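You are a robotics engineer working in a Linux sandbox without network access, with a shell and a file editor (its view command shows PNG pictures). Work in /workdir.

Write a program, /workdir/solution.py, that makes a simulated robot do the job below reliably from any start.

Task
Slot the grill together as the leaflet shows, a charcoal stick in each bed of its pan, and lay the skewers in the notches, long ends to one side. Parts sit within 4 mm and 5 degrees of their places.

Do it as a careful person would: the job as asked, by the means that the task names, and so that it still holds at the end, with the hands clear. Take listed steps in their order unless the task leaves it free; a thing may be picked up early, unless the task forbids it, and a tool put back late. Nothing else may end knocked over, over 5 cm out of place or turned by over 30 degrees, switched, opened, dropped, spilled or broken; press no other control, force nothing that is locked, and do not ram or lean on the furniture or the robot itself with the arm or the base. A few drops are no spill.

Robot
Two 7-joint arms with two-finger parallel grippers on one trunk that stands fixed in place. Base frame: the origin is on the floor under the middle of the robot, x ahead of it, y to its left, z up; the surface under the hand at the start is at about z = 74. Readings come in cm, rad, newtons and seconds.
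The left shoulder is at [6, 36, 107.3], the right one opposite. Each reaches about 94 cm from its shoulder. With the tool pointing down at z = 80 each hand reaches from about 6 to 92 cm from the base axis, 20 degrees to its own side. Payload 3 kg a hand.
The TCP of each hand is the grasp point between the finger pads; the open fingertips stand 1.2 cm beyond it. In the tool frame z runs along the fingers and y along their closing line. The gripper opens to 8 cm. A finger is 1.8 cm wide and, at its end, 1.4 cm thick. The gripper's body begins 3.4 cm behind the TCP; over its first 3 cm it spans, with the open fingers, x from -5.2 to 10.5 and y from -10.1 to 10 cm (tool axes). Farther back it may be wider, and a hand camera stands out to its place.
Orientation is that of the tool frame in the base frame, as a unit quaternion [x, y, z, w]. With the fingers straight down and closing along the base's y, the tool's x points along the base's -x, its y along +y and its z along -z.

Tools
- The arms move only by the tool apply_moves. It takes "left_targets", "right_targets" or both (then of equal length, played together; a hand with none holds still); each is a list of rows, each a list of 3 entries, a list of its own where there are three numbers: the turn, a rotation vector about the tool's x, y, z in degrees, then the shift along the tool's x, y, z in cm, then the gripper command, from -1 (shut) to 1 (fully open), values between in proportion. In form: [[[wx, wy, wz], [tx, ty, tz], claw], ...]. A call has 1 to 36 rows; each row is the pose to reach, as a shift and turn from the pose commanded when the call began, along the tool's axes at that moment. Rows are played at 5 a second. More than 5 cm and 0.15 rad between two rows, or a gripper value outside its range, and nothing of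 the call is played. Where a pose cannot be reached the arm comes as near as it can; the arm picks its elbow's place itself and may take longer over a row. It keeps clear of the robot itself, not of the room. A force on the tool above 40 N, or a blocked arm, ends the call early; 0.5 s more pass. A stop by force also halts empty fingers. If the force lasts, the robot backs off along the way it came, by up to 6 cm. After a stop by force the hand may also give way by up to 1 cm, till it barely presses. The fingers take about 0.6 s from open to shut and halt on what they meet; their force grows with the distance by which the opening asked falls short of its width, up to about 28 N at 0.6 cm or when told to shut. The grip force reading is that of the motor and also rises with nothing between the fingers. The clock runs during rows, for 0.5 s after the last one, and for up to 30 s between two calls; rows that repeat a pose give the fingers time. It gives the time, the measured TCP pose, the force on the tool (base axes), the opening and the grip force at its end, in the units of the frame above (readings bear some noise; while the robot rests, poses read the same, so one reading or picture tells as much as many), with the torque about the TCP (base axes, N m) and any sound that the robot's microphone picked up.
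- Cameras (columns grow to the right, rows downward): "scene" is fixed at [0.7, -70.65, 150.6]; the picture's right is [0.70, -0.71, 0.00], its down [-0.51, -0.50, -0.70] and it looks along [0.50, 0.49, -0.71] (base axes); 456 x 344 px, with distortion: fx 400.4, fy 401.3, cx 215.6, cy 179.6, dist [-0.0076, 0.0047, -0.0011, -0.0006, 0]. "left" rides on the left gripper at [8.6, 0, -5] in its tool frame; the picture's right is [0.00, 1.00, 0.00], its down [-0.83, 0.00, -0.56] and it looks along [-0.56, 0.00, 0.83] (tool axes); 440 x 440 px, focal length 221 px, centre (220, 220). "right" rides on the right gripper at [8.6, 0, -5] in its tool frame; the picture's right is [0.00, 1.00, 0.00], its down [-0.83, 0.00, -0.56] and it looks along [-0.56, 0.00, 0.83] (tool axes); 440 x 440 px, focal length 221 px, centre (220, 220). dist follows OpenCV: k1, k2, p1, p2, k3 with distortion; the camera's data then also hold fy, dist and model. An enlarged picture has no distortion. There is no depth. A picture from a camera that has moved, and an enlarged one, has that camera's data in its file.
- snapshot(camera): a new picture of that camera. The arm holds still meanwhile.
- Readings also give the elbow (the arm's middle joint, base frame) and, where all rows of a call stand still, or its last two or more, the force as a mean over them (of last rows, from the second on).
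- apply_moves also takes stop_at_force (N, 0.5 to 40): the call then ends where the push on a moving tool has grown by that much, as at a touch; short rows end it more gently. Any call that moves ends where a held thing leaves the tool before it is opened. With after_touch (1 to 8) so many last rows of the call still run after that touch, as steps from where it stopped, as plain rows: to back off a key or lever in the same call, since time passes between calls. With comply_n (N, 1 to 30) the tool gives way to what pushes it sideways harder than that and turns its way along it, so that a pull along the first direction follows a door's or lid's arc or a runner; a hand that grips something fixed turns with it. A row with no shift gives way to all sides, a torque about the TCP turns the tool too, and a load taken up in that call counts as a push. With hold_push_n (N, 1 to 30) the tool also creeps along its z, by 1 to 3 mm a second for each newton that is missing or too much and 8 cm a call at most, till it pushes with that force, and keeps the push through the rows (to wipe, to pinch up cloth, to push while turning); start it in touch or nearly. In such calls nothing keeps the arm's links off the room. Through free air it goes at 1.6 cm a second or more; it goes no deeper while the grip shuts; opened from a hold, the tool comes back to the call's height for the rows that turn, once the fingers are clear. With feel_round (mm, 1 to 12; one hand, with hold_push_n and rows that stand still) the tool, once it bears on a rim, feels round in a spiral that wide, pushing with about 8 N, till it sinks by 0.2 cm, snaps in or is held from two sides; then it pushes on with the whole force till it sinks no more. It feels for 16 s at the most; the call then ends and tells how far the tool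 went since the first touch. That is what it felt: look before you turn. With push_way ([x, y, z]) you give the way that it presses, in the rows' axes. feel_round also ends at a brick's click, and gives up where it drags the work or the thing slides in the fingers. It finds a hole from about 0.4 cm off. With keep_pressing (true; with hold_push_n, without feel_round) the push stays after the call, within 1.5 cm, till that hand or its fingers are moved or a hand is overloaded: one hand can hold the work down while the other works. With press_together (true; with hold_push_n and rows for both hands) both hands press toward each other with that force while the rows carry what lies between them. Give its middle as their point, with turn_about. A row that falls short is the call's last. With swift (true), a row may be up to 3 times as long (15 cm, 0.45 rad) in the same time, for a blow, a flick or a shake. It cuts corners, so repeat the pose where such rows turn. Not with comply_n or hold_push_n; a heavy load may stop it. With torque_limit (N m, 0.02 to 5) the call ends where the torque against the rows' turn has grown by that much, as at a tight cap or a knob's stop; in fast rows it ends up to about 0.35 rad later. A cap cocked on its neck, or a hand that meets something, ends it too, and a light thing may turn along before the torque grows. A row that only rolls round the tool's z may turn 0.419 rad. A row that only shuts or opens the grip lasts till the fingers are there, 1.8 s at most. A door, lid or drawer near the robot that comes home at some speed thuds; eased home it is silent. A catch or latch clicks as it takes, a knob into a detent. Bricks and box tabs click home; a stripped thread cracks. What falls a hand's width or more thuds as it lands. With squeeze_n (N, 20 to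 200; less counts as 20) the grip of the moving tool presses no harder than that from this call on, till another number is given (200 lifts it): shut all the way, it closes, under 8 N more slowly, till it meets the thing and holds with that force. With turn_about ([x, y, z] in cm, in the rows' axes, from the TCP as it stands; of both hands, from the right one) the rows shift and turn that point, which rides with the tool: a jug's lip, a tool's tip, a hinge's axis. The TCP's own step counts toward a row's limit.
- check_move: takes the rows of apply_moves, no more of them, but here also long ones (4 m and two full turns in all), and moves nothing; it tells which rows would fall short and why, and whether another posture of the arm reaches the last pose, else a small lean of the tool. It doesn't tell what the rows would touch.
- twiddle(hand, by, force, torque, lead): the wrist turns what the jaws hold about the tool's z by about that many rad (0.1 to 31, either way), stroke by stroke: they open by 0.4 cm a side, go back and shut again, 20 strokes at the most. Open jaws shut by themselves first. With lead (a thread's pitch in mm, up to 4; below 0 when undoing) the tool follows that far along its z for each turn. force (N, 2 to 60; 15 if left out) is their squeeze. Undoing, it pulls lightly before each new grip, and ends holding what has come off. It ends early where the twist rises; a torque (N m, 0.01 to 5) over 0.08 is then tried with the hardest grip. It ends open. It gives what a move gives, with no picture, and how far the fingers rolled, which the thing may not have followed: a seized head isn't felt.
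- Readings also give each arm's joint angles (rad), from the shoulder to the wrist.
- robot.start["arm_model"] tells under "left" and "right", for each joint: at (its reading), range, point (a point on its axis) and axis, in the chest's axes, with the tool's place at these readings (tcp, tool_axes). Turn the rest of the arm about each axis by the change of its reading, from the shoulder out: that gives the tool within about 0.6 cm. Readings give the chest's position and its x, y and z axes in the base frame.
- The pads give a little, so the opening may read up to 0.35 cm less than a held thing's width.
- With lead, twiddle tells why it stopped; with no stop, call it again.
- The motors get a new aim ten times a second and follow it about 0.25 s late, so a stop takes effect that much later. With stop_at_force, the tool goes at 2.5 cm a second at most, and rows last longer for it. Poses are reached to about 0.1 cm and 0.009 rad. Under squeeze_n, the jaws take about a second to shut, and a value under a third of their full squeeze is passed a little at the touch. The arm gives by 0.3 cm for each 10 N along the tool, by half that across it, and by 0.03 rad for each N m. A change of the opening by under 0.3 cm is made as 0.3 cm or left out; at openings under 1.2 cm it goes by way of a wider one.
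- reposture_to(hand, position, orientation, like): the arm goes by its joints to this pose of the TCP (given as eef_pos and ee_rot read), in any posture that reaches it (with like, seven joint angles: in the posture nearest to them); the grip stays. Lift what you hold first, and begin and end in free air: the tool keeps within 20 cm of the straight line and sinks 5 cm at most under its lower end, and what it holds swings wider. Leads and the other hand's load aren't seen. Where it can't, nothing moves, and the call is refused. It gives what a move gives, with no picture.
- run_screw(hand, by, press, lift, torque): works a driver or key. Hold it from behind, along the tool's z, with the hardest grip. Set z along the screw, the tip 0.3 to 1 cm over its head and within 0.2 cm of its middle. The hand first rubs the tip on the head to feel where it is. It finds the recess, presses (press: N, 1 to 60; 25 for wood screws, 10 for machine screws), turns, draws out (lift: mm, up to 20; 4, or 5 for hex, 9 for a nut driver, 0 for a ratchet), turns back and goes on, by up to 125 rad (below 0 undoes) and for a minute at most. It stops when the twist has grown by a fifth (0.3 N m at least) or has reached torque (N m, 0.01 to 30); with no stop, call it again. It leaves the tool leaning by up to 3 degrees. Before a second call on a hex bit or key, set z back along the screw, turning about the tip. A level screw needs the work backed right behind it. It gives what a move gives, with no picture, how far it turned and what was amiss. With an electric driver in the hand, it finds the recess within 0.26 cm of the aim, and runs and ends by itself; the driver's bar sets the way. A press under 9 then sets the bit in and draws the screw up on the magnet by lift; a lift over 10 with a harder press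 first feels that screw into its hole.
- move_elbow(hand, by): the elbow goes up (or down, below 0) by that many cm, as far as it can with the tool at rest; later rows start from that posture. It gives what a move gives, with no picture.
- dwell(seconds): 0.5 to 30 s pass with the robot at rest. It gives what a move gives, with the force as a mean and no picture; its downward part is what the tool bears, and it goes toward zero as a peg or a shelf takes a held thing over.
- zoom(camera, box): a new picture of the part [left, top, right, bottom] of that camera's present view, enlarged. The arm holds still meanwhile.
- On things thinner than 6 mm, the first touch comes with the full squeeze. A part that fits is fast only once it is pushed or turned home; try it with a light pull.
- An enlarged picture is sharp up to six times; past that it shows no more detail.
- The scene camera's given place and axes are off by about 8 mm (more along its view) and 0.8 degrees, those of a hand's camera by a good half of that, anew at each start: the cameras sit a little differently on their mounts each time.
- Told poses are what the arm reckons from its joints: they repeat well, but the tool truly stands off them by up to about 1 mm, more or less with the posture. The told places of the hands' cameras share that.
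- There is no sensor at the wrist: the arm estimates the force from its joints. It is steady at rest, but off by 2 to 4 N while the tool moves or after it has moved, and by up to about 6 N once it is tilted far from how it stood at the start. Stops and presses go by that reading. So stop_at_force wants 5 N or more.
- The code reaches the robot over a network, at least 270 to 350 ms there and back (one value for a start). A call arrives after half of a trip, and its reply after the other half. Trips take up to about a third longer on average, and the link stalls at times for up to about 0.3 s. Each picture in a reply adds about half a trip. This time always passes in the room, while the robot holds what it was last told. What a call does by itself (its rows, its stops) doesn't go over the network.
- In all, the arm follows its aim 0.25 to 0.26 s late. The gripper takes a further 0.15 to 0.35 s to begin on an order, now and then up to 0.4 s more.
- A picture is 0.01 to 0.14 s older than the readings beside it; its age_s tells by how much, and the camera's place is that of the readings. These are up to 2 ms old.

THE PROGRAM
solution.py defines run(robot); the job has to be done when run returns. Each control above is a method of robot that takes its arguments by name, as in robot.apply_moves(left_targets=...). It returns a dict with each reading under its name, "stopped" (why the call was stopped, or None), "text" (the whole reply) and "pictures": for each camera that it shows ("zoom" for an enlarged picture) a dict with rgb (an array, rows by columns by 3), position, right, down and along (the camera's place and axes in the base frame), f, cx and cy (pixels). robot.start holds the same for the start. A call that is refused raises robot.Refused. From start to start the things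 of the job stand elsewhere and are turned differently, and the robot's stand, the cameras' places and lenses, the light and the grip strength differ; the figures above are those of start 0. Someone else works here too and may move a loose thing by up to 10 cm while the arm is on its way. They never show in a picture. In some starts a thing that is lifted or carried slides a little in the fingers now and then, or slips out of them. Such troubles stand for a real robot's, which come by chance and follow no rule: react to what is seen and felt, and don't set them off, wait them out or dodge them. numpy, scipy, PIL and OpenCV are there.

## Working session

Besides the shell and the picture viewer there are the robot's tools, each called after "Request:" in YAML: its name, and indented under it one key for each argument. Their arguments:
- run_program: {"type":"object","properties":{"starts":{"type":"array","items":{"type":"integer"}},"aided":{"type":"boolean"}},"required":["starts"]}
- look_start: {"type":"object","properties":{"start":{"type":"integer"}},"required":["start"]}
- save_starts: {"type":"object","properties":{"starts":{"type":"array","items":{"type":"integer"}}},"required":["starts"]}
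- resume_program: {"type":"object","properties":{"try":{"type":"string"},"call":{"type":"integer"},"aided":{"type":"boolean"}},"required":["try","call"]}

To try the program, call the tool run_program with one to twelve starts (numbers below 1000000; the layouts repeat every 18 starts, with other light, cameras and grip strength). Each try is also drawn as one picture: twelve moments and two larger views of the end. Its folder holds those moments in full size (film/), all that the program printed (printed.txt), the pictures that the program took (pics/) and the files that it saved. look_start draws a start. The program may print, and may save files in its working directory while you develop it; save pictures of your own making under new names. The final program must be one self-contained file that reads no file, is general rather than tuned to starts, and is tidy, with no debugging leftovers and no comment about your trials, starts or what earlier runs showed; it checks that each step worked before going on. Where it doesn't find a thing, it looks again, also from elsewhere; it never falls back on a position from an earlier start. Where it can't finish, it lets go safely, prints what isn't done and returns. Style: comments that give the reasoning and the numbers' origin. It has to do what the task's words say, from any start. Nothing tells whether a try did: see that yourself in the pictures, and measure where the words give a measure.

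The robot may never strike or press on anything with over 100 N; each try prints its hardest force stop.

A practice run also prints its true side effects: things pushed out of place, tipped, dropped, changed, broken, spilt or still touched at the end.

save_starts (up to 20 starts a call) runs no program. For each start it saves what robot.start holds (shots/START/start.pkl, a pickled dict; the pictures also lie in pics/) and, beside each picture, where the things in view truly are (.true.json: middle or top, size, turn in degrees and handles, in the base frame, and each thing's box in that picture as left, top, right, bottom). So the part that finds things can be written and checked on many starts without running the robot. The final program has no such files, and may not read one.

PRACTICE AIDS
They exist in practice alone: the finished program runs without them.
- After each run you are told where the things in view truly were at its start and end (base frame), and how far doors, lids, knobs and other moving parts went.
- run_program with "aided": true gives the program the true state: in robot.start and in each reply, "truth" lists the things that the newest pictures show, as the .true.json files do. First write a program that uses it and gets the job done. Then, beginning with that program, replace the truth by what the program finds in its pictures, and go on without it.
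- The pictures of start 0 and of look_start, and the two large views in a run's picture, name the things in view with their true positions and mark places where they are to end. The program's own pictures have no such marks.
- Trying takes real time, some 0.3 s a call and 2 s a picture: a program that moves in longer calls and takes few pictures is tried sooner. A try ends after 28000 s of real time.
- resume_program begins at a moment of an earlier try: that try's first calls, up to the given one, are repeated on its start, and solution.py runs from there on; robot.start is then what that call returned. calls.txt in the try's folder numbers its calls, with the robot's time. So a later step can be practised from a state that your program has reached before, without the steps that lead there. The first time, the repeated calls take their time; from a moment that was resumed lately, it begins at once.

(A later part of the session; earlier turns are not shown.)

```bash
cd /workdir; cat dev/core.py; cat dev/lib1.py; cat solution.py | tail -60; cat dev/tab.txt
```

```text
import os; os.environ["OPENBLAS_NUM_THREADS"]="1"
import glob,pickle,json,sys,os,time
for _f in sorted(glob.glob('/workdir/src/[a-z]_*.py')): exec(compile(open(_f).read(),_f,'exec'))
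from PIL import Image
np.set_printoptions(precision=2,suppress=True,linewidth=170)
def loadsv(k):
    return {e[0]:e for e in pickle.load(open(glob.glob(f'/workdir/runs/00[89]_start{k}/pics.pkl')[0],'rb'))}
def told(P):
    T=np.eye(4); u,_,vt=np.linalg.svd(np.array([P['right'],P['down'],P['along']]).T); T[:3,:3]=u@vt; T[:3,3]=P['position']; return T
def svviews(k,tags=('A','B','C','D'),hs='lr'):
    M=pickle.load(open('/workdir/dev/mounts.pkl','rb')); L=loadsv(k); V={}
    for h in hs:
        for t in tags:
            P=L[t+h][2]; tool=told(P)@inv(CAMERA_MOUNT)
            V[t+h]=View(P,tool@M[k,h],tool@hand_solid(0 if t=='B' else 8)[:7] if 'hand_solid' in globals() else join([]))
    return V
def ortho(v,T,xr,yr,res,step=1,gamma=.7):
    xs=np.arange(xr[0],xr[1],res); ys=np.arange(yr[1],yr[0],-res)
    X=np.stack([*np.meshgrid(xs,ys),np.zeros((len(ys),len(xs)))],-1)
    uv=v.project(carry(T,X.reshape(-1,3))).reshape(len(ys),len(xs),2).astype(np.float32)
    im=cv2.remap(v.rgb,uv,None,cv2.INTER_CUBIC)
    im=(255*(np.clip(im,0,255)/255.)**gamma).astype(np.uint8); ov=im.copy()
    if step:
        gx=np.arange(np.ceil(xr[0]/step)*step,xr[1],step); gy=np.arange(np.ceil(yr[0]/step)*step,yr[1],step)
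        for x in gx: u=int(round((x-xr[0])/res)); cv2.line(ov,(u,0),(u,im.shape[0]),(0,255,255),1)
        for y in gy: w=int(round((yr[1]-y)/res)); cv2.line(ov,(0,w),(im.shape[1],w),(0,255,255),1)
        im=cv2.addWeighted(im,.75,ov,.25,0)
        for x in gx: cv2.putText(im,'%g'%round(x,2),(int(round((x-xr[0])/res))+2,12),0,.35,(255,0,255),1)
        for y in gy: cv2.putText(im,'%g'%round(y,2),(2,int(round((yr[1]-y)/res))-2),0,.35,(255,0,255),1)
    return im
def truth(k):
    out=[]
    for l in open('/workdir/dev/tab.txt').read().split('== start ')[k+1].split('\n')[1:]:
        import re
        m=re.match(r'\s+([a-z ]+) (\[.*?\]) (\[.*?\]) (\S+) (\S+)',l)
        if m: out.append((m[1],np.array(eval(m[2])),float(m[4])))
    return out
def save(ims,cols,f='/workdir/pics/a.png'):
    h=max(i.shape[0] for i in ims); w=max(i.shape[1] for i in ims); W=np.zeros((h*((len(ims)+cols-1)//cols),w*cols,3),np.uint8)
    for k,i in enumerate(ims): W[h*(k//cols):h*(k//cols)+i.shape[0],w*(k%cols):w*(k%cols)+i.shape[1]]=i
    Image.fromarray(W).save(f)
def true_things(k):
    out=[]
    for n,c,y in truth(k):
        if n=='grill base': out.append((BASE,shift(c[0],c[1],74)@turn(z=y)))
        if n=='grill end plate': out.append((END_PLATE,shift(c[0],c[1],74.8)@turn(z=y+90)))
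        if n=='notched side plate': out.append((SIDE_PLATE,shift(c[0],c[1],74.8)@turn(z=y)))
        if n=='charcoal pan': out.append((PAN,shift(c[0],c[1],74)@turn(z=y)))
        if n=='charcoal stick': out.append((STICK,shift(*c)@turn(z=y+90)))
        if n=='pork skewer': out.append((SKEWER,shift(*c)@turn(z=y-90)@shift(-3.15)))
    return out
def overlay(v,items,solid=None,k=2,gamma=.7):
    im=cv2.resize((255*(np.clip(v.rgb,0,255)/255.)**gamma).astype(np.uint8),None,fx=k,fy=k,interpolation=cv2.INTER_CUBIC)
    if solid is None: solid=join([p@s.solid for s,p in items])
    for s,p in items:
        if s.edges is None: continue
        for u in v.project(carry(p,v.visible_edges(p,s.edges,solid)[:,:3])): cv2.circle(im,tuple(int(round(((a+.5)*k-.5)*8)) for a in u),6,(0,255,0),-1,cv2.LINE_AA,3)
    return im
if 'Arm' not in globals():
    class Arm: pass
NOTES=[]
def note(*a): NOTES.append(a)
def svall(k,tags='ABC'):
    V=svviews(k,tags)
    for h in 'lr':
        w=wood_colour([V[t+h] for t in tags])
        for t in tags: V[t+h].wood=w
    return V
def lp(f):
    j=json.load(open(f[:-4]+'.json')); j['rgb']=np.array(Image.open(f).convert('RGB')); return j
import numpy as np, pickle, json
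from scipy.spatial.transform import Rotation as Rot
def down(yaw=0.0, pitch=0.0):
    return Rot.from_euler('z',yaw,degrees=True).as_matrix()@np.diag([-1.,1,-1])@Rot.from_euler('y',pitch,degrees=True).as_matrix()
CAM=np.array([8.6,0,-5.]); ALONG=np.array([-0.5621,0,0.8271])
def B(n,cx=220,cy=220): return [cx-n/2,cy-n/2,cx+n/2,cy+n/2]
class Arms:
    def __init__(s,robot):
        s.r=robot; s.last=robot.start; s.gap={'left':8.,'right':8.}; s.cmd={h:s.pose(h) for h in s.gap}; s.f=open('log.txt','w'); s.pics=[]
    def log(s,*a): print(*a,file=s.f,flush=True)
    def pose(s,h):
        return np.array(s.last[h+'_eef_pos'],float), Rot.from_quat(s.last[h+'_ee_rot']).as_matrix()
    def go(s,h,p=None,R=None,gap=None,step=4.5,hold=0,**kw):
        if R is None: R=s.cmd[h][1]
        if p is None: p=s.cmd[h][0]
        if gap is not None: s.gap[h]=gap
        p=np.array(p,float); p0,R0=s.cmd[h]
        d=R0.T@(p-p0); w=Rot.from_matrix(R0.T@R).as_rotvec()
        n=min(36-hold,max(1,int(np.ceil(max(np.linalg.norm(d)/step,np.linalg.norm(w)/.14)))))
        rows=[[list(np.degrees(w*k/n)),list(d*k/n),s.gap[h]/4-1] for k in range(1,n+1)]
        s.last=L=s.r.apply_moves(**{h+'_targets':rows+rows[-1:]*hold},**kw)
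        q,Q=s.pose(h); s.cmd[h]=(p,R)
        if L['stopped'] or np.linalg.norm(q-p)>.6: s.cmd[h]=(q,Q)
        extra=[l for l in L['text'].split('\n') if not l.startswith(('left_','right_','chest','time','left joints','right joints'))]
        s.log('t%.0f'%L['time'],h[0],np.round(p,2),'err',np.round(q-p,2),np.round(np.degrees(Rot.from_matrix(Q@R.T).as_rotvec()),2),L['stopped'] or '','F',L[h+'_contact_force'],'op',L[h+'_opening'],L[h+'_gripper_force'],extra or '')
        return L
    def up(s,h,dz,**kw): return s.go(h,s.cmd[h][0]+[0,0,dz],**kw)
    def pic(s,h,tag,box=None):
        r=s.r.snapshot(camera=h) if box is None else s.r.zoom(camera=h,box=box)
        P=list(r['pictures'].values())[0]; s.pics.append((tag,h,P,s.pose(h) if h!='scene' else None,s.cmd.get(h),s.last.get(h+'_opening')))
        pickle.dump(s.pics,open('pics.pkl','wb'))
    def look(s,h,target,dist,yaw,pitch):
        R=down(yaw,pitch); s.go(h,np.array(target)-R@ALONG*dist-R@CAM,R)
import numpy as np, pickle, json
from scipy.spatial.transform import Rotation as Rot
def down(yaw=0.0, pitch=0.0):
    return Rot.from_euler('z',yaw,degrees=True).as_matrix()@np.diag([-1.,1,-1])@Rot.from_euler('y',pitch,degrees=True).as_matrix()
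CAM=np.array([8.6,0,-5.]); ALONG=np.array([-0.5621,0,0.8271])
def B(n,cx=220,cy=220): return [cx-n/2,cy-n/2,cx+n/2,cy+n/2]
class Arms:
    def __init__(s,robot):
        s.r=robot; s.last=robot.start; s.gap={'left':8.,'right':8.}; s.cmd={h:s.pose(h) for h in s.gap}; s.f=open('log.txt','w'); s.pics=[]
    def log(s,*a): print(*a,file=s.f,flush=True)
    def pose(s,h):
        return np.array(s.last[h+'_eef_pos'],float), Rot.from_quat(s.last[h+'_ee_rot']).as_matrix()
    def go(s,h,p=None,R=None,gap=None,step=4.5,hold=0,**kw):
        if R is None: R=s.cmd[h][1]
        if p is None: p=s.cmd[h][0]
        if gap is not None: s.gap[h]=gap
        p=np.array(p,float); p0,R0=s.cmd[h]
        d=R0.T@(p-p0); w=Rot.from_matrix(R0.T@R).as_rotvec()
        n=min(36-hold,max(1,int(np.ceil(max(np.linalg.norm(d)/step,np.linalg.norm(w)/.14)))))
        rows=[[list(np.degrees(w*k/n)),list(d*k/n),s.gap[h]/4-1] for k in range(1,n+1)]
        s.last=L=s.r.apply_moves(**{h+'_targets':rows+rows[-1:]*hold},**kw)
        q,Q=s.pose(h); s.cmd[h]=(p,R)
        if L['stopped'] or np.linalg.norm(q-p)>.6: s.cmd[h]=(q,Q)
        extra=[l for l in L['text'].split('\n') if not l.startswith(('left_','right_','chest','time','left joints','right joints'))]
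        s.log('t%.0f'%L['time'],h[0],np.round(p,2),'err',np.round(q-p,2),np.round(np.degrees(Rot.from_matrix(Q@R.T).as_rotvec()),2),L['stopped'] or '','F',L[h+'_contact_force'],'op',L[h+'_opening'],L[h+'_gripper_force'],extra or '')
        return L
    def up(s,h,dz,**kw): return s.go(h,s.cmd[h][0]+[0,0,dz],**kw)
    def pic(s,h,tag,box=None):
        r=s.r.snapshot(camera=h) if box is None else s.r.zoom(camera=h,box=box)
        P=list(r['pictures'].values())[0]; s.pics.append((tag,h,P,s.pose(h) if h!='scene' else None,s.cmd.get(h),s.last.get(h+'_opening')))
        pickle.dump(s.pics,open('pics.pkl','wb'))
    def look(s,h,target,dist,yaw,pitch):
        R=down(yaw,pitch); s.go(h,np.array(target)-R@ALONG*dist-R@CAM,R)
def at(A,h,cam,yaw,pitch,**kw):
    R=down(yaw,pitch); A.go(h,np.array(cam)-R@CAM,R,**kw)
def run(robot):
    A=Arms(robot)
    A.go('right',[50,-45,108])
    for h,s in (('left',1),('right',-1)):
        at(A,h,[44,s*30,117],0,15)
        A.pic(h,'A'+h[0]); A.pic(h,'f8a'+h[0],[0,260,180,440]); A.pic(h,'f8b'+h[0],[260,260,440,440])
        at(A,h,[70,s*28,117],0,15,gap=0,hold=2)
        A.pic(h,'B'+h[0]); A.pic(h,'f0'+h[0],[130,260,310,440])
        at(A,h,[52,s*2,117],0,20,gap=8)
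        A.pic(h,'C'+h[0])
        at(A,h,[40,s*50,112],-s*45,5)
        A.pic(h,'D'+h[0])
== start 0 L [69.14, 4.65, 100.96] R [51.79, -35.51, 101.9] cam [  0.7  -70.65 150.6 ] chest [0.01, 0.01, 107.29]
    charcoal pan [40.6, -14.1, 75.2] [27.6, 8.0, 2.4] -96.0 0 
    charcoal stick [32.0, 13.5, 75.5] [3.5, 6.6, 3.0] 11.0 0 
    charcoal stick [53.6, 24.1, 75.5] [3.5, 6.6, 3.0] -108.0 0 
    charcoal stick [60.0, 35.5, 75.5] [3.5, 6.6, 3.0] -92.0 0 
    charcoal stick [76.9, 0.3, 75.5] [3.5, 6.6, 3.0] 138.0 0 
    grill base [55.5, -15.0, 76.0] [30.0, 15.0, 4.0] -90.0 0 
    grill end plate [51.7, 8.4, 79.8] [0.3, 12.0, 10.0] -83.0 0 
    grill end plate [52.2, 4.4, 79.8] [0.3, 12.0, 10.0] -83.0 0 
    notched side plate [50.7, 16.3, 78.6] [29.0, 0.3, 7.6] 7.0 0 
    notched side plate [51.2, 12.3, 78.6] [29.0, 0.3, 7.6] 7.0 0 
    pork skewer [29.6, -17.8, 75.1] [2.2, 18.7, 2.2] 171.0 0 
    pork skewer [35.0, -48.5, 76.1] [2.2, 18.7, 2.2] -3.0 0 
    pork skewer [43.5, -49.0, 76.1] [2.2, 18.7, 2.2] -3.0 0 
    pork skewer [52.1, -49.5, 76.1] [2.2, 18.7, 2.2] -3.0 0 
    pork skewer [53.4, -33.1, 75.1] [2.2, 18.7, 2.2] -90.0 0 
    pork skewer [56.4, -49.7, 76.1] [2.2, 18.7, 2.2] -3.0 0 
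== start 1 L [52.54, 17.28, 108.86] R [58.18, -23.17, 102.18] cam [ -8.42 -80.   228.27] chest [-0.01, 0.01, 107.28]
    charcoal pan [47.3, -1.7, 75.2] [27.6, 8.0, 2.4] -107.0 0 
    charcoal stick [46.6, 39.2, 75.5] [3.5, 6.6, 3.0] -47.0 0 
    charcoal stick [78.3, 17.7, 75.5] [3.5, 6.6, 3.0] 18.0 0 
    charcoal stick [82.9, 39.3, 75.5] [3.5, 6.6, 3.0] 84.0 0 
    charcoal stick [86.3, 5.7, 75.5] [3.5, 6.6, 3.0] -47.0 0 
    grill base [67.6, -4.0, 76.0] [30.0, 15.0, 4.0] -85.0 0 
    grill end plate [57.5, 20.7, 79.8] [0.3, 12.0, 10.0] -86.0 0 
    grill end plate [57.8, 16.7, 79.8] [0.3, 12.0, 10.0] -86.0 0 
    notched side plate [56.9, 28.7, 78.6] [29.0, 0.3, 7.6] 4.0 0 
    notched side plate [57.2, 24.7, 78.6] [29.0, 0.3, 7.6] 4.0 0 
    pork skewer [45.1, -36.9, 76.1] [2.2, 18.7, 2.2] 4.0 0 
    pork skewer [49.3, -36.6, 76.1] [2.2, 18.7, 2.2] 4.0 0 
    pork skewer [53.6, -36.2, 76.1] [2.2, 18.7, 2.2] 4.0 0 
    pork skewer [57.9, -35.9, 76.1] [2.2, 18.7, 2.2] 4.0 0 
    pork skewer [62.2, -35.6, 76.1] [2.2, 18.7, 2.2] 4.0 0 
    pork skewer [66.5, -35.3, 76.1] [2.2, 18.7, 2.2] 4.0 0 
== start 2 L [57.33, 18.38, 103.91] R [55.8, -27.77, 100.71] cam [-12.42 -93.8  160.14] chest [-0.0, 0.0, 107.31]
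    charcoal pan [48.7, -9.2, 75.2] [27.6, 8.0, 2.4] 83.0 0 
    charcoal stick [43.6, 11.1, 75.5] [3.5, 6.6, 3.0] -139.0 0 
    charcoal stick [57.0, 32.1, 75.5] [3.5, 6.6, 3.0] -3.0 0 
    charcoal stick [79.3, 30.7, 75.5] [3.5, 6.6, 3.0] 45.0 0 
    charcoal stick [82.3, 18.4, 75.5] [3.5, 6.6, 3.0] 13.0 0 
    grill base [65.2, -9.0, 76.0] [30.0, 15.0, 4.0] -84.0 0 
    grill end plate [58.8, 10.8, 79.8] [0.3, 12.0, 10.0] -94.0 0 
    grill end plate [59.1, 14.8, 79.8] [0.3, 12.0, 10.0] -94.0 0 
    notched side plate [59.3, 18.8, 78.6] [29.0, 0.3, 7.6] -4.0 0 
    notched side plate [59.6, 22.7, 78.6] [29.0, 0.3, 7.6] -4.0 0 
    pork skewer [42.2, -38.2, 75.1] [2.2, 18.7, 2.2] 178.0 0 
    pork skewer [48.0, -39.9, 76.1] [2.2, 18.7, 2.2] -5.0 0 
    pork skewer [56.6, -40.7, 76.1] [2.2, 18.7, 2.2] -5.0 0 
    pork skewer [60.8, -41.1, 76.1] [2.2, 18.7, 2.2] -5.0 0 
    pork skewer [65.1, -41.5, 76.1] [2.2, 18.7, 2.2] -5.0 0 
    pork skewer [69.4, -41.9, 76.1] [2.2, 18.7, 2.2] -5.0 0 
== start 3 L [63.47, 29.16, 103.95] R [65.9, -16.01, 103.68] cam [ -5.82 104.8  164.54] chest [-0.01, 0.0, 107.29]
    charcoal pan [47.6, 6.2, 75.2] [27.6, 8.0, 2.4] -93.0 0 
    charcoal stick [43.1, 25.0, 75.5] [3.5, 6.6, 3.0] -66.0 0 
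    charcoal stick [64.7, 55.9, 75.5] [3.5, 6.6, 3.0] -164.0 0 
    charcoal stick [70.9, 27.0, 75.5] [3.5, 6.6, 3.0] 169.0 0 
    charcoal stick [81.3, 19.0, 75.5] [3.5, 6.6, 3.0] 144.0 0 
    grill base [62.7, 3.8, 76.0] [30.0, 15.0, 4.0] -91.0 0 
    grill end plate [56.0, 29.2, 79.8] [0.3, 12.0, 10.0] -105.0 0 
    grill end plate [57.0, 33.1, 79.8] [0.3, 12.0, 10.0] -105.0 0 
    notched side plate [58.1, 36.9, 78.6] [29.0, 0.3, 7.6] -15.0 0 
    notched side plate [59.2, 40.8, 78.6] [29.0, 0.3, 7.6] -15.0 0 
    pork skewer [42.7, -28.7, 75.2] [2.2, 18.7, 2.2] 81.0 90 
    pork skewer [51.6, -27.3, 76.1] [2.2, 18.7, 2.2] 3.0 0 
    pork skewer [55.9, -27.1, 76.1] [2.2, 18.7, 2.2] 3.0 0 
    pork skewer [60.2, -26.9, 76.1] [2.2, 18.7, 2.2] 3.0 0 
    pork skewer [64.5, -26.7, 76.1] [2.2, 18.7, 2.2] 3.0 0 
    pork skewer [68.8, -26.5, 76.1] [2.2, 18.7, 2.2] 3.0 0 
== start 4 L [49.94, 23.1, 108.95] R [53.67, -31.27, 109.24] cam [ 31.91 -75.7  151.6 ] chest [-0.02, -0.01, 107.31]
    charcoal pan [39.4, -5.8, 75.2] [27.6, 8.0, 2.4] -90.0 0 
    charcoal stick [38.3, 42.0, 75.5] [3.5, 6.6, 3.0] -173.0 0 
    charcoal stick [49.9, 44.1, 75.5] [3.5, 6.6, 3.0] 149.0 0 
    charcoal stick [60.4, 36.6, 75.5] [3.5, 6.6, 3.0] -90.0 0 
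    charcoal stick [70.2, 2.4, 75.5] [3.5, 6.6, 3.0] -130.0 0 
    grill base [54.9, -3.5, 76.0] [30.0, 15.0, 4.0] -83.0 0 
    grill end plate [47.6, 17.1, 79.8] [0.3, 12.0, 10.0] -96.0 0 
    grill end plate [48.1, 21.1, 79.8] [0.3, 12.0, 10.0] -96.0 0 
    notched side plate [48.5, 25.1, 78.6] [29.0, 0.3, 7.6] -6.0 0 
    notched side plate [48.9, 29.0, 78.6] [29.0, 0.3, 7.6] -6.0 0 
    pork skewer [30.7, -25.2, 75.1] [2.2, 18.7, 2.2] 178.0 0 
    pork skewer [41.0, -39.6, 76.1] [2.2, 18.7, 2.2] -174.0 0 
    pork skewer [45.7, -39.6, 76.1] [2.2, 18.7, 2.2] 2.0 0 
    pork skewer [50.0, -39.4, 76.1] [2.2, 18.7, 2.2] 2.0 0 
    pork skewer [50.0, -23.9, 75.1] [2.2, 18.7, 2.2] 83.0 0 
    pork skewer [58.6, -39.1, 76.1] [2.2, 18.7, 2.2] 2.0 0 
== start 5 L [50.83, 26.94, 108.69] R [59.86, -20.58, 106.55] cam [ 25.68 -71.13 150.66] chest [0.0, 0.01, 107.31]
    charcoal pan [47.2, -3.2, 75.2] [27.6, 8.0, 2.4] -91.0 0 
    charcoal stick [49.7, 16.0, 75.5] [3.5, 6.6, 3.0] 91.0 0 
    charcoal stick [52.5, 50.8, 75.5] [3.5, 6.6, 3.0] -153.0 0 
    charcoal stick [67.1, 47.5, 75.5] [3.5, 6.6, 3.0] 158.0 0 
    charcoal stick [78.9, 30.6, 75.5] [3.5, 6.6, 3.0] -127.0 0 
    grill base [69.7, -2.1, 76.0] [30.0, 15.0, 4.0] 95.0 0 
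    grill end plate [57.8, 22.4, 79.8] [0.3, 12.0, 10.0] -94.0 0 
    grill end plate [58.1, 26.4, 79.8] [0.3, 12.0, 10.0] -94.0 0 
    notched side plate [58.4, 30.4, 78.6] [29.0, 0.3, 7.6] -4.0 0 
    notched side plate [58.7, 34.4, 78.6] [29.0, 0.3, 7.6] -4.0 0 
    pork skewer [42.0, -30.4, 75.2] [2.2, 18.7, 2.2] 75.0 90 
    pork skewer [50.2, -32.5, 76.1] [2.2, 18.7, 2.2] -5.0 0 
    pork skewer [54.5, -27.5, 76.1] [2.2, 18.7, 2.2] -2.0 0 
    pork skewer [58.8, -33.2, 76.1] [2.2, 18.7, 2.2] -5.0 0 
    pork skewer [63.1, -33.5, 76.1] [2.2, 18.7, 2.2] -5.0 0 
    pork skewer [67.4, -33.8, 76.1] [2.2, 18.7, 2.2] -5.0 0 
== start 6 L [61.13, 14.2, 101.36] R [45.0, -25.54, 105.12] cam [ 39.   -87.01 149.81] chest [-0.0, 0.01, 107.3]
    charcoal pan [48.9, -13.6, 75.2] [27.6, 8.0, 2.4] -94.0 0 
    charcoal stick [44.4, 9.5, 75.5] [3.5, 6.6, 3.0] 90.0 0 
    charcoal stick [61.2, 31.5, 75.5] [3.5, 6.6, 3.0] -24.0 0 
    charcoal stick [83.2, 4.5, 75.5] [3.5, 6.6, 3.0] -137.0 0 
    charcoal stick [89.2, 25.4, 75.5] [3.5, 6.6, 3.0] -2.0 0 
    grill base [75.1, -11.6, 76.0] [30.0, 15.0, 4.0] -179.0 0 
    grill end plate [61.6, 6.3, 79.8] [0.3, 12.0, 10.0] -92.0 0 
    grill end plate [61.7, 10.3, 79.8] [0.3, 12.0, 10.0] -92.0 0 
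    notched side plate [61.9, 14.3, 78.6] [29.0, 0.3, 7.6] -2.0 0 
    notched side plate [62.0, 18.3, 78.6] [29.0, 0.3, 7.6] -2.0 0 
    pork skewer [48.1, -52.2, 76.1] [2.2, 18.7, 2.2] 13.0 0 
    pork skewer [52.3, -51.2, 76.1] [2.2, 18.7, 2.2] 13.0 0 
    pork skewer [56.5, -50.3, 76.1] [2.2, 18.7, 2.2] 13.0 0 
    pork skewer [60.7, -49.3, 76.1] [2.2, 18.7, 2.2] 13.0 0 
    pork skewer [69.1, -47.4, 76.1] [2.2, 18.7, 2.2] 13.0 0 
    pork skewer [69.8, -29.6, 75.1] [2.2, 18.7, 2.2] 67.0 0 
== start 7 L [54.39, 29.71, 108.63] R [66.03, -18.86, 102.51] cam [  5.91 -92.34 229.02] chest [0.01, 0.0, 107.28]
    charcoal pan [47.6, 3.1, 75.2] [27.6, 8.0, 2.4] 75.0 0 
    charcoal stick [43.2, 22.8, 75.5] [3.5, 6.6, 3.0] 173.0 0 
    charcoal stick [45.6, 49.7, 75.5] [3.5, 6.6, 3.0] 39.0 0 
    charcoal stick [62.3, 52.5, 75.5] [3.5, 6.6, 3.0] 53.0 0 
    charcoal stick [81.5, 12.2, 75.5] [3.5, 6.6, 3.0] 66.0 0 
    grill base [65.5, 2.4, 76.0] [30.0, 15.0, 4.0] -87.0 0 
    grill end plate [58.6, 25.8, 79.8] [0.3, 12.0, 10.0] -95.0 0 
    grill end plate [58.9, 29.8, 79.8] [0.3, 12.0, 10.0] -95.0 0 
    notched side plate [59.3, 33.8, 78.6] [29.0, 0.3, 7.6] -5.0 0 
    notched side plate [59.6, 37.8, 78.6] [29.0, 0.3, 7.6] -5.0 0 
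    pork skewer [49.2, -31.8, 76.1] [2.2, 18.7, 2.2] 4.0 0 
    pork skewer [53.5, -31.5, 76.1] [2.2, 18.7, 2.2] 4.0 0 
    pork skewer [57.8, -31.3, 76.1] [2.2, 18.7, 2.2] 4.0 0 
    pork skewer [62.1, -31.0, 76.1] [2.2, 18.7, 2.2] 4.0 0 
    pork skewer [66.4, -30.7, 76.1] [2.2, 18.7, 2.2] 4.0 0 
    pork skewer [70.6, -30.4, 76.1] [2.2, 18.7, 2.2] 4.0 0 
== start 8 L [67.24, 16.39, 109.18] R [50.86, -29.75, 101.72] cam [ 15.18  62.57 138.37] chest [-0.0, -0.01, 107.31]
    charcoal pan [33.0, -13.6, 75.2] [27.6, 8.0, 2.4] -88.0 0 
    charcoal stick [42.7, 31.6, 75.5] [3.5, 6.6, 3.0] -85.0 0 
    charcoal stick [42.9, -5.8, 75.5] [3.5, 6.6, 3.0] -40.0 0 
    charcoal stick [67.1, 9.4, 75.5] [3.5, 6.6, 3.0] 177.0 0 
    charcoal stick [80.3, 17.5, 75.5] [3.5, 6.6, 3.0] 38.0 0 
    grill base [67.0, -7.7, 76.0] [30.0, 15.0, 4.0] -169.0 0 
    grill end plate [51.4, 11.8, 79.8] [0.3, 12.0, 10.0] -89.0 0 
    grill end plate [51.5, 7.8, 79.8] [0.3, 12.0, 10.0] -89.0 0 
    notched side plate [51.3, 19.8, 78.6] [29.0, 0.3, 7.6] 1.0 0 
    notched side plate [51.4, 15.8, 78.6] [29.0, 0.3, 7.6] 1.0 0 
    pork skewer [38.7, -50.5, 76.1] [2.2, 18.7, 2.2] 9.0 0 
    pork skewer [42.5, -23.8, 75.1] [2.2, 18.7, 2.2] 178.0 0 
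    pork skewer [43.0, -49.8, 76.1] [2.2, 18.7, 2.2] 9.0 0 
    pork skewer [47.2, -49.1, 76.1] [2.2, 18.7, 2.2] 9.0 0 
    pork skewer [53.4, -47.3, 76.1] [2.2, 18.7, 2.2] 5.0 0 
    pork skewer [60.0, -47.1, 76.1] [2.2, 18.7, 2.2] 9.0 0 
== start 9 L [51.2, 25.85, 100.25] R [47.84, -8.17, 105.96] cam [ 40.39 -55.63 162.04] chest [-0.01, -0.01, 107.28]
    charcoal pan [56.8, 4.4, 75.2] [27.6, 8.0, 2.4] -70.0 0 
    charcoal stick [64.8, 44.7, 75.5] [3.5, 6.6, 3.0] -134.0 0 
    charcoal stick [68.5, 55.9, 75.5] [3.5, 6.6, 3.0] -87.0 0 
    charcoal stick [85.4, 26.7, 75.5] [3.5, 6.6, 3.0] 38.0 0 
    charcoal stick [86.4, 43.7, 75.5] [3.5, 6.6, 3.0] -148.0 0 
    grill base [75.5, 5.0, 76.0] [30.0, 15.0, 4.0] -90.0 0 
    grill end plate [63.4, 24.7, 79.8] [0.3, 12.0, 10.0] -97.0 0 
    grill end plate [63.8, 28.7, 79.8] [0.3, 12.0, 10.0] -97.0 0 
    notched side plate [64.3, 32.7, 78.6] [29.0, 0.3, 7.6] -7.0 0 
    notched side plate [64.8, 36.6, 78.6] [29.0, 0.3, 7.6] -7.0 0 
    pork skewer [54.3, -26.8, 76.1] [2.2, 18.7, 2.2] 170.0 0 
    pork skewer [60.6, -25.8, 76.1] [2.2, 18.7, 2.2] -11.0 0 
    pork skewer [64.8, -26.6, 76.1] [2.2, 18.7, 2.2] -11.0 0 
    pork skewer [69.0, -27.4, 76.1] [2.2, 18.7, 2.2] -11.0 0 
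    pork skewer [73.2, -28.3, 76.1] [2.2, 18.7, 2.2] -11.0 0 
    pork skewer [77.7, -26.3, 76.1] [2.2, 18.7, 2.2] -12.0 0 
== start 10 L [54.29, 23.6, 98.41] R [50.57, -23.35, 102.99] cam [  5.67 -71.11 153.42] chest [-0.02, 0.01, 107.3]
    charcoal pan [47.2, -5.9, 75.2] [27.6, 8.0, 2.4] -87.0 0 
    charcoal stick [43.3, 12.6, 75.5] [3.5, 6.6, 3.0] -109.0 0 
    charcoal stick [44.8, 21.7, 75.5] [3.5, 6.6, 3.0] 124.0 0 
    charcoal stick [53.7, 36.6, 75.5] [3.5, 6.6, 3.0] 133.0 0 
    charcoal stick [79.9, 32.8, 75.5] [3.5, 6.6, 3.0] 177.0 0 
    grill base [63.6, -10.2, 76.0] [30.0, 15.0, 4.0] -85.0 0 
    grill end plate [68.0, 10.2, 79.8] [0.3, 12.0, 10.0] -94.0 0 
    grill end plate [68.3, 14.2, 79.8] [0.3, 12.0, 10.0] -94.0 0 
    notched side plate [68.6, 18.2, 78.6] [29.0, 0.3, 7.6] -4.0 0 
    notched side plate [68.9, 22.2, 78.6] [29.0, 0.3, 7.6] -4.0 0 
    pork skewer [42.7, -40.7, 75.1] [2.2, 18.7, 2.2] -174.0 0 
    pork skewer [49.2, -45.6, 76.1] [2.2, 18.7, 2.2] 0.0 0 
    pork skewer [53.5, -45.6, 76.1] [2.2, 18.7, 2.2] 0.0 0 
    pork skewer [62.1, -45.5, 76.1] [2.2, 18.7, 2.2] 0.0 0 
    pork skewer [66.4, -45.5, 76.1] [2.2, 18.7, 2.2] 0.0 0 
    pork skewer [79.7, -14.4, 75.1] [2.2, 18.7, 2.2] -173.0 0 
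== start 11 L [57.96, 30.11, 99.6] R [60.44, -14.36, 100.91] cam [  9.83 -65.78 144.42] chest [0.01, -0.0, 107.3]
    charcoal pan [40.0, 0.6, 75.2] [27.6, 8.0, 2.4] 80.0 0 
    charcoal stick [33.8, 41.1, 75.5] [3.5, 6.6, 3.0] 134.0 0 
    charcoal stick [42.8, 38.3, 75.5] [3.5, 6.6, 3.0] 110.0 0 
    charcoal stick [53.1, 38.5, 75.5] [3.5, 6.6, 3.0] 99.0 0 
    charcoal stick [66.2, 44.2, 75.5] [3.5, 6.6, 3.0] -118.0 0 
    grill base [58.1, -1.1, 76.0] [30.0, 15.0, 4.0] -85.0 0 
    grill end plate [55.0, 22.7, 79.8] [0.3, 12.0, 10.0] -89.0 0 
    grill end plate [55.1, 18.7, 79.8] [0.3, 12.0, 10.0] -89.0 0 
    notched side plate [54.9, 26.7, 78.6] [29.0, 0.3, 7.6] 1.0 0 
    notched side plate [54.9, 30.7, 78.6] [29.0, 0.3, 7.6] 1.0 0 
    pork skewer [31.3, -24.7, 75.1] [2.2, 18.7, 2.2] -1.0 0 
    pork skewer [41.4, -30.9, 76.1] [2.2, 18.7, 2.2] -2.0 0 
    pork skewer [45.7, -31.0, 76.1] [2.2, 18.7, 2.2] -2.0 0 
    pork skewer [50.0, -31.2, 76.1] [2.2, 18.7, 2.2] -2.0 0 
    pork skewer [54.2, -31.3, 76.1] [2.2, 18.7, 2.2] -2.0 0 
    pork skewer [58.5, -31.5, 76.1] [2.2, 18.7, 2.2] -2.0 0 
== start 12 L [54.03, 41.45, 109.36] R [60.97, -13.02, 102.04] cam [ -1.23  68.   147.45] chest [-0.01, 0.0, 107.32]
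    charcoal pan [39.9, 6.8, 75.2] [27.6, 8.0, 2.4] -87.0 0 
    charcoal stick [36.1, 47.6, 75.5] [3.5, 6.6, 3.0] -116.0 0 
    charcoal stick [52.8, 49.8, 75.5] [3.5, 6.6, 3.0] 85.0 0 
    charcoal stick [68.7, 50.4, 75.5] [3.5, 6.6, 3.0] 95.0 0 
    charcoal stick [73.7, 25.5, 75.5] [3.5, 6.6, 3.0] 76.0 0 
    grill base [55.5, 2.5, 76.0] [30.0, 15.0, 4.0] -88.0 0 
    grill end plate [44.4, 26.2, 79.8] [0.3, 12.0, 10.0] -93.0 0 
    grill end plate [44.6, 30.2, 79.8] [0.3, 12.0, 10.0] -93.0 0 
    notched side plate [44.8, 34.2, 78.6] [29.0, 0.3, 7.6] -3.0 0 
    notched side plate [45.0, 38.2, 78.6] [29.0, 0.3, 7.6] -3.0 0 
    pork skewer [30.3, -29.7, 75.1] [2.2, 18.7, 2.2] 4.0 180 
    pork skewer [41.9, -26.1, 76.1] [2.2, 18.7, 2.2] -3.0 0 
    pork skewer [46.2, -26.3, 76.1] [2.2, 18.7, 2.2] -3.0 0 
    pork skewer [50.5, -26.5, 76.1] [2.2, 18.7, 2.2] -3.0 0 
    pork skewer [54.8, -26.8, 76.1] [2.2, 18.7, 2.2] -3.0 0 
    pork skewer [59.1, -27.0, 76.1] [2.2, 18.7, 2.2] -3.0 0 
== start 13 L [52.87, 10.4, 104.09] R [48.73, -36.46, 106.66] cam [ 10.86 -76.01 151.42] chest [-0.01, -0.01, 107.31]
    charcoal pan [49.0, -15.0, 75.2] [27.6, 8.0, 2.4] -90.0 0 
    charcoal stick [45.2, 25.1, 75.5] [3.5, 6.6, 3.0] -51.0 0 
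    charcoal stick [60.3, 32.9, 75.5] [3.5, 6.6, 3.0] 77.0 0 
    charcoal stick [71.2, 5.2, 75.5] [3.5, 6.6, 3.0] 12.0 0 
    charcoal stick [74.7, 32.0, 75.5] [3.5, 6.6, 3.0] -116.0 0 
    grill base [65.5, -15.0, 76.0] [30.0, 15.0, 4.0] -90.0 0 
    grill end plate [60.0, 6.0, 79.8] [0.3, 12.0, 10.0] -90.0 0 
    grill end plate [60.0, 10.0, 79.8] [0.3, 12.0, 10.0] -90.0 0 
    notched side plate [60.0, 14.0, 78.6] [29.0, 0.3, 7.6] 0.0 0 
    notched side plate [60.0, 18.0, 78.6] [29.0, 0.3, 7.6] 0.0 0 
    pork skewer [40.1, -42.9, 75.1] [2.2, 18.7, 2.2] 20.0 180 
    pork skewer [50.9, -45.2, 76.1] [2.2, 18.7, 2.2] 0.0 0 
    pork skewer [55.2, -45.2, 76.1] [2.2, 18.7, 2.2] 0.0 0 
    pork skewer [59.5, -45.2, 76.1] [2.2, 18.7, 2.2] 0.0 0 
    pork skewer [63.8, -45.2, 76.1] [2.2, 18.7, 2.2] 0.0 0 
    pork skewer [68.1, -45.2, 76.1] [2.2, 18.7, 2.2] 0.0 0 
== start 14 L [59.24, 23.52, 105.57] R [46.81, -23.14, 99.64] cam [  12.7  -108.9   168.02] chest [-0.01, 0.02, 107.28]
    charcoal pan [39.0, -9.7, 75.2] [27.6, 8.0, 2.4] -89.0 0 
    charcoal stick [32.0, 33.7, 75.5] [3.5, 6.6, 3.0] 89.0 0 
    charcoal stick [35.3, 12.6, 75.5] [3.5, 6.6, 3.0] -146.0 0 
    charcoal stick [51.7, 34.6, 75.5] [3.5, 6.6, 3.0] 47.0 0 
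    charcoal stick [72.1, 27.1, 75.5] [3.5, 6.6, 3.0] -33.0 0 
    grill base [54.1, -11.2, 76.0] [30.0, 15.0, 4.0] -91.0 0 
    grill end plate [49.0, 10.4, 79.8] [0.3, 12.0, 10.0] -90.0 0 
    grill end plate [49.0, 14.4, 79.8] [0.3, 12.0, 10.0] -90.0 0 
    notched side plate [49.0, 18.4, 78.6] [29.0, 0.3, 7.6] 0.0 0 
    notched side plate [49.0, 22.4, 78.6] [29.0, 0.3, 7.6] 0.0 0 
    pork skewer [35.0, -42.2, 76.1] [2.2, 18.7, 2.2] 6.0 0 
    pork skewer [39.3, -41.8, 76.1] [2.2, 18.7, 2.2] 6.0 0 
    pork skewer [43.6, -41.4, 76.1] [2.2, 18.7, 2.2] 6.0 0 
    pork skewer [51.9, -42.6, 76.1] [2.2, 18.7, 2.2] 8.0 0 
    pork skewer [56.4, -40.1, 76.1] [2.2, 18.7, 2.2] 6.0 0 
    pork skewer [67.6, -28.5, 75.1] [2.2, 18.7, 2.2] 176.0 0 
== start 15 L [44.74, 27.07, 107.93] R [58.39, -13.91, 98.6] cam [ 22.12  75.94 195.55] chest [0.0, 0.01, 107.29]
    charcoal pan [55.7, 0.4, 75.2] [27.6, 8.0, 2.4] -106.0 0 
    charcoal stick [58.2, 43.8, 75.5] [3.5, 6.6, 3.0] 65.0 0 
    charcoal stick [88.3, 47.8, 75.5] [3.5, 6.6, 3.0] -2.0 0 
    charcoal stick [92.6, 18.0, 75.5] [3.5, 6.6, 3.0] 123.0 0 
    charcoal stick [93.6, 36.2, 75.5] [3.5, 6.6, 3.0] 133.0 0 
    grill base [73.3, 1.8, 76.0] [30.0, 15.0, 4.0] -94.0 0 
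    grill end plate [67.3, 21.9, 79.8] [0.3, 12.0, 10.0] -94.0 0 
    grill end plate [67.6, 25.9, 79.8] [0.3, 12.0, 10.0] -94.0 0 
    notched side plate [67.9, 29.9, 78.6] [29.0, 0.3, 7.6] -4.0 0 
    notched side plate [68.2, 33.9, 78.6] [29.0, 0.3, 7.6] -4.0 0 
    pork skewer [54.9, -31.6, 76.1] [2.2, 18.7, 2.2] -2.0 0 
    pork skewer [59.2, -31.7, 76.1] [2.2, 18.7, 2.2] -2.0 0 
    pork skewer [63.5, -31.9, 76.1] [2.2, 18.7, 2.2] -2.0 0 
    pork skewer [67.8, -32.0, 76.1] [2.2, 18.7, 2.2] -2.0 0 
    pork skewer [72.1, -32.1, 76.1] [2.2, 18.7, 2.2] -2.0 0 
    pork skewer [76.4, -32.3, 76.1] [2.2, 18.7, 2.2] -2.0 0 
== start 16 L [49.87, 20.63, 99.07] R [47.67, -25.94, 103.11] cam [ 48.57 -83.08 142.85] chest [0.01, -0.0, 107.29]
    charcoal pan [47.2, -7.7, 75.2] [27.6, 8.0, 2.4] 97.0 0 
    charcoal stick [58.5, 36.0, 75.5] [3.5, 6.6, 3.0] 73.0 0 
    charcoal stick [71.1, 33.7, 75.5] [3.5, 6.6, 3.0] 45.0 0 
    charcoal stick [80.0, 32.8, 75.5] [3.5, 6.6, 3.0] 97.0 0 
    charcoal stick [85.8, 3.5, 75.5] [3.5, 6.6, 3.0] 86.0 0 
    grill base [69.2, -6.7, 76.0] [30.0, 15.0, 4.0] -88.0 0 
    grill end plate [56.8, 12.7, 79.8] [0.3, 12.0, 10.0] -91.0 0 
    grill end plate [56.8, 16.7, 79.8] [0.3, 12.0, 10.0] -91.0 0 
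    notched side plate [56.9, 20.7, 78.6] [29.0, 0.3, 7.6] -1.0 0 
    notched side plate [56.9, 24.7, 78.6] [29.0, 0.3, 7.6] -1.0 0 
    pork skewer [40.6, -36.5, 75.3] [2.2, 18.7, 2.2] 74.0 90 
    pork skewer [49.7, -39.2, 76.1] [2.2, 18.7, 2.2] 9.0 0 
    pork skewer [53.9, -38.6, 76.1] [2.2, 18.7, 2.2] 9.0 0 
    pork skewer [58.2, -37.9, 76.1] [2.2, 18.7, 2.2] 9.0 0 
    pork skewer [62.5, -37.3, 76.1] [2.2, 18.7, 2.2] 9.0 0 
    pork skewer [66.7, -36.6, 76.1] [2.2, 18.7, 2.2] 9.0 0 
== start 17 L [60.2, 25.43, 101.43] R [61.45, -26.39, 104.89] cam [ 28.06 -77.67 147.51] chest [-0.0, 0.01, 107.31]
    charcoal pan [62.3, -18.9, 75.2] [27.6, 8.0, 2.4] 172.0 0 
    charcoal stick [47.9, -4.6, 75.5] [3.5, 6.6, 3.0] -21.0 0 
    charcoal stick [64.8, 38.6, 75.5] [3.5, 6.6, 3.0] 154.0 0 
    charcoal stick [72.4, 15.7, 75.5] [3.5, 6.6, 3.0] 117.0 0 
    charcoal stick [84.6, 16.8, 75.5] [3.5, 6.6, 3.0] 55.0 0 
    grill base [74.2, -0.3, 76.0] [30.0, 15.0, 4.0] -174.0 0 
    grill end plate [59.3, 19.3, 79.8] [0.3, 12.0, 10.0] -89.0 0 
    grill end plate [59.4, 15.3, 79.8] [0.3, 12.0, 10.0] -89.0 0 
    notched side plate [59.1, 27.3, 78.6] [29.0, 0.3, 7.6] 1.0 0 
    notched side plate [59.2, 23.3, 78.6] [29.0, 0.3, 7.6] 1.0 0 
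    pork skewer [40.8, -41.2, 75.1] [2.2, 18.7, 2.2] 13.0 45 
    pork skewer [51.1, -43.6, 76.1] [2.2, 18.7, 2.2] -1.0 0 
    pork skewer [55.4, -43.6, 76.1] [2.2, 18.7, 2.2] -1.0 0 
    pork skewer [59.7, -43.7, 76.1] [2.2, 18.7, 2.2] -1.0 0 
    pork skewer [64.0, -43.8, 76.1] [2.2, 18.7, 2.2] -1.0 0 
    pork skewer [68.3, -43.9, 76.1] [2.2, 18.7, 2.2] -1.0 0 
```

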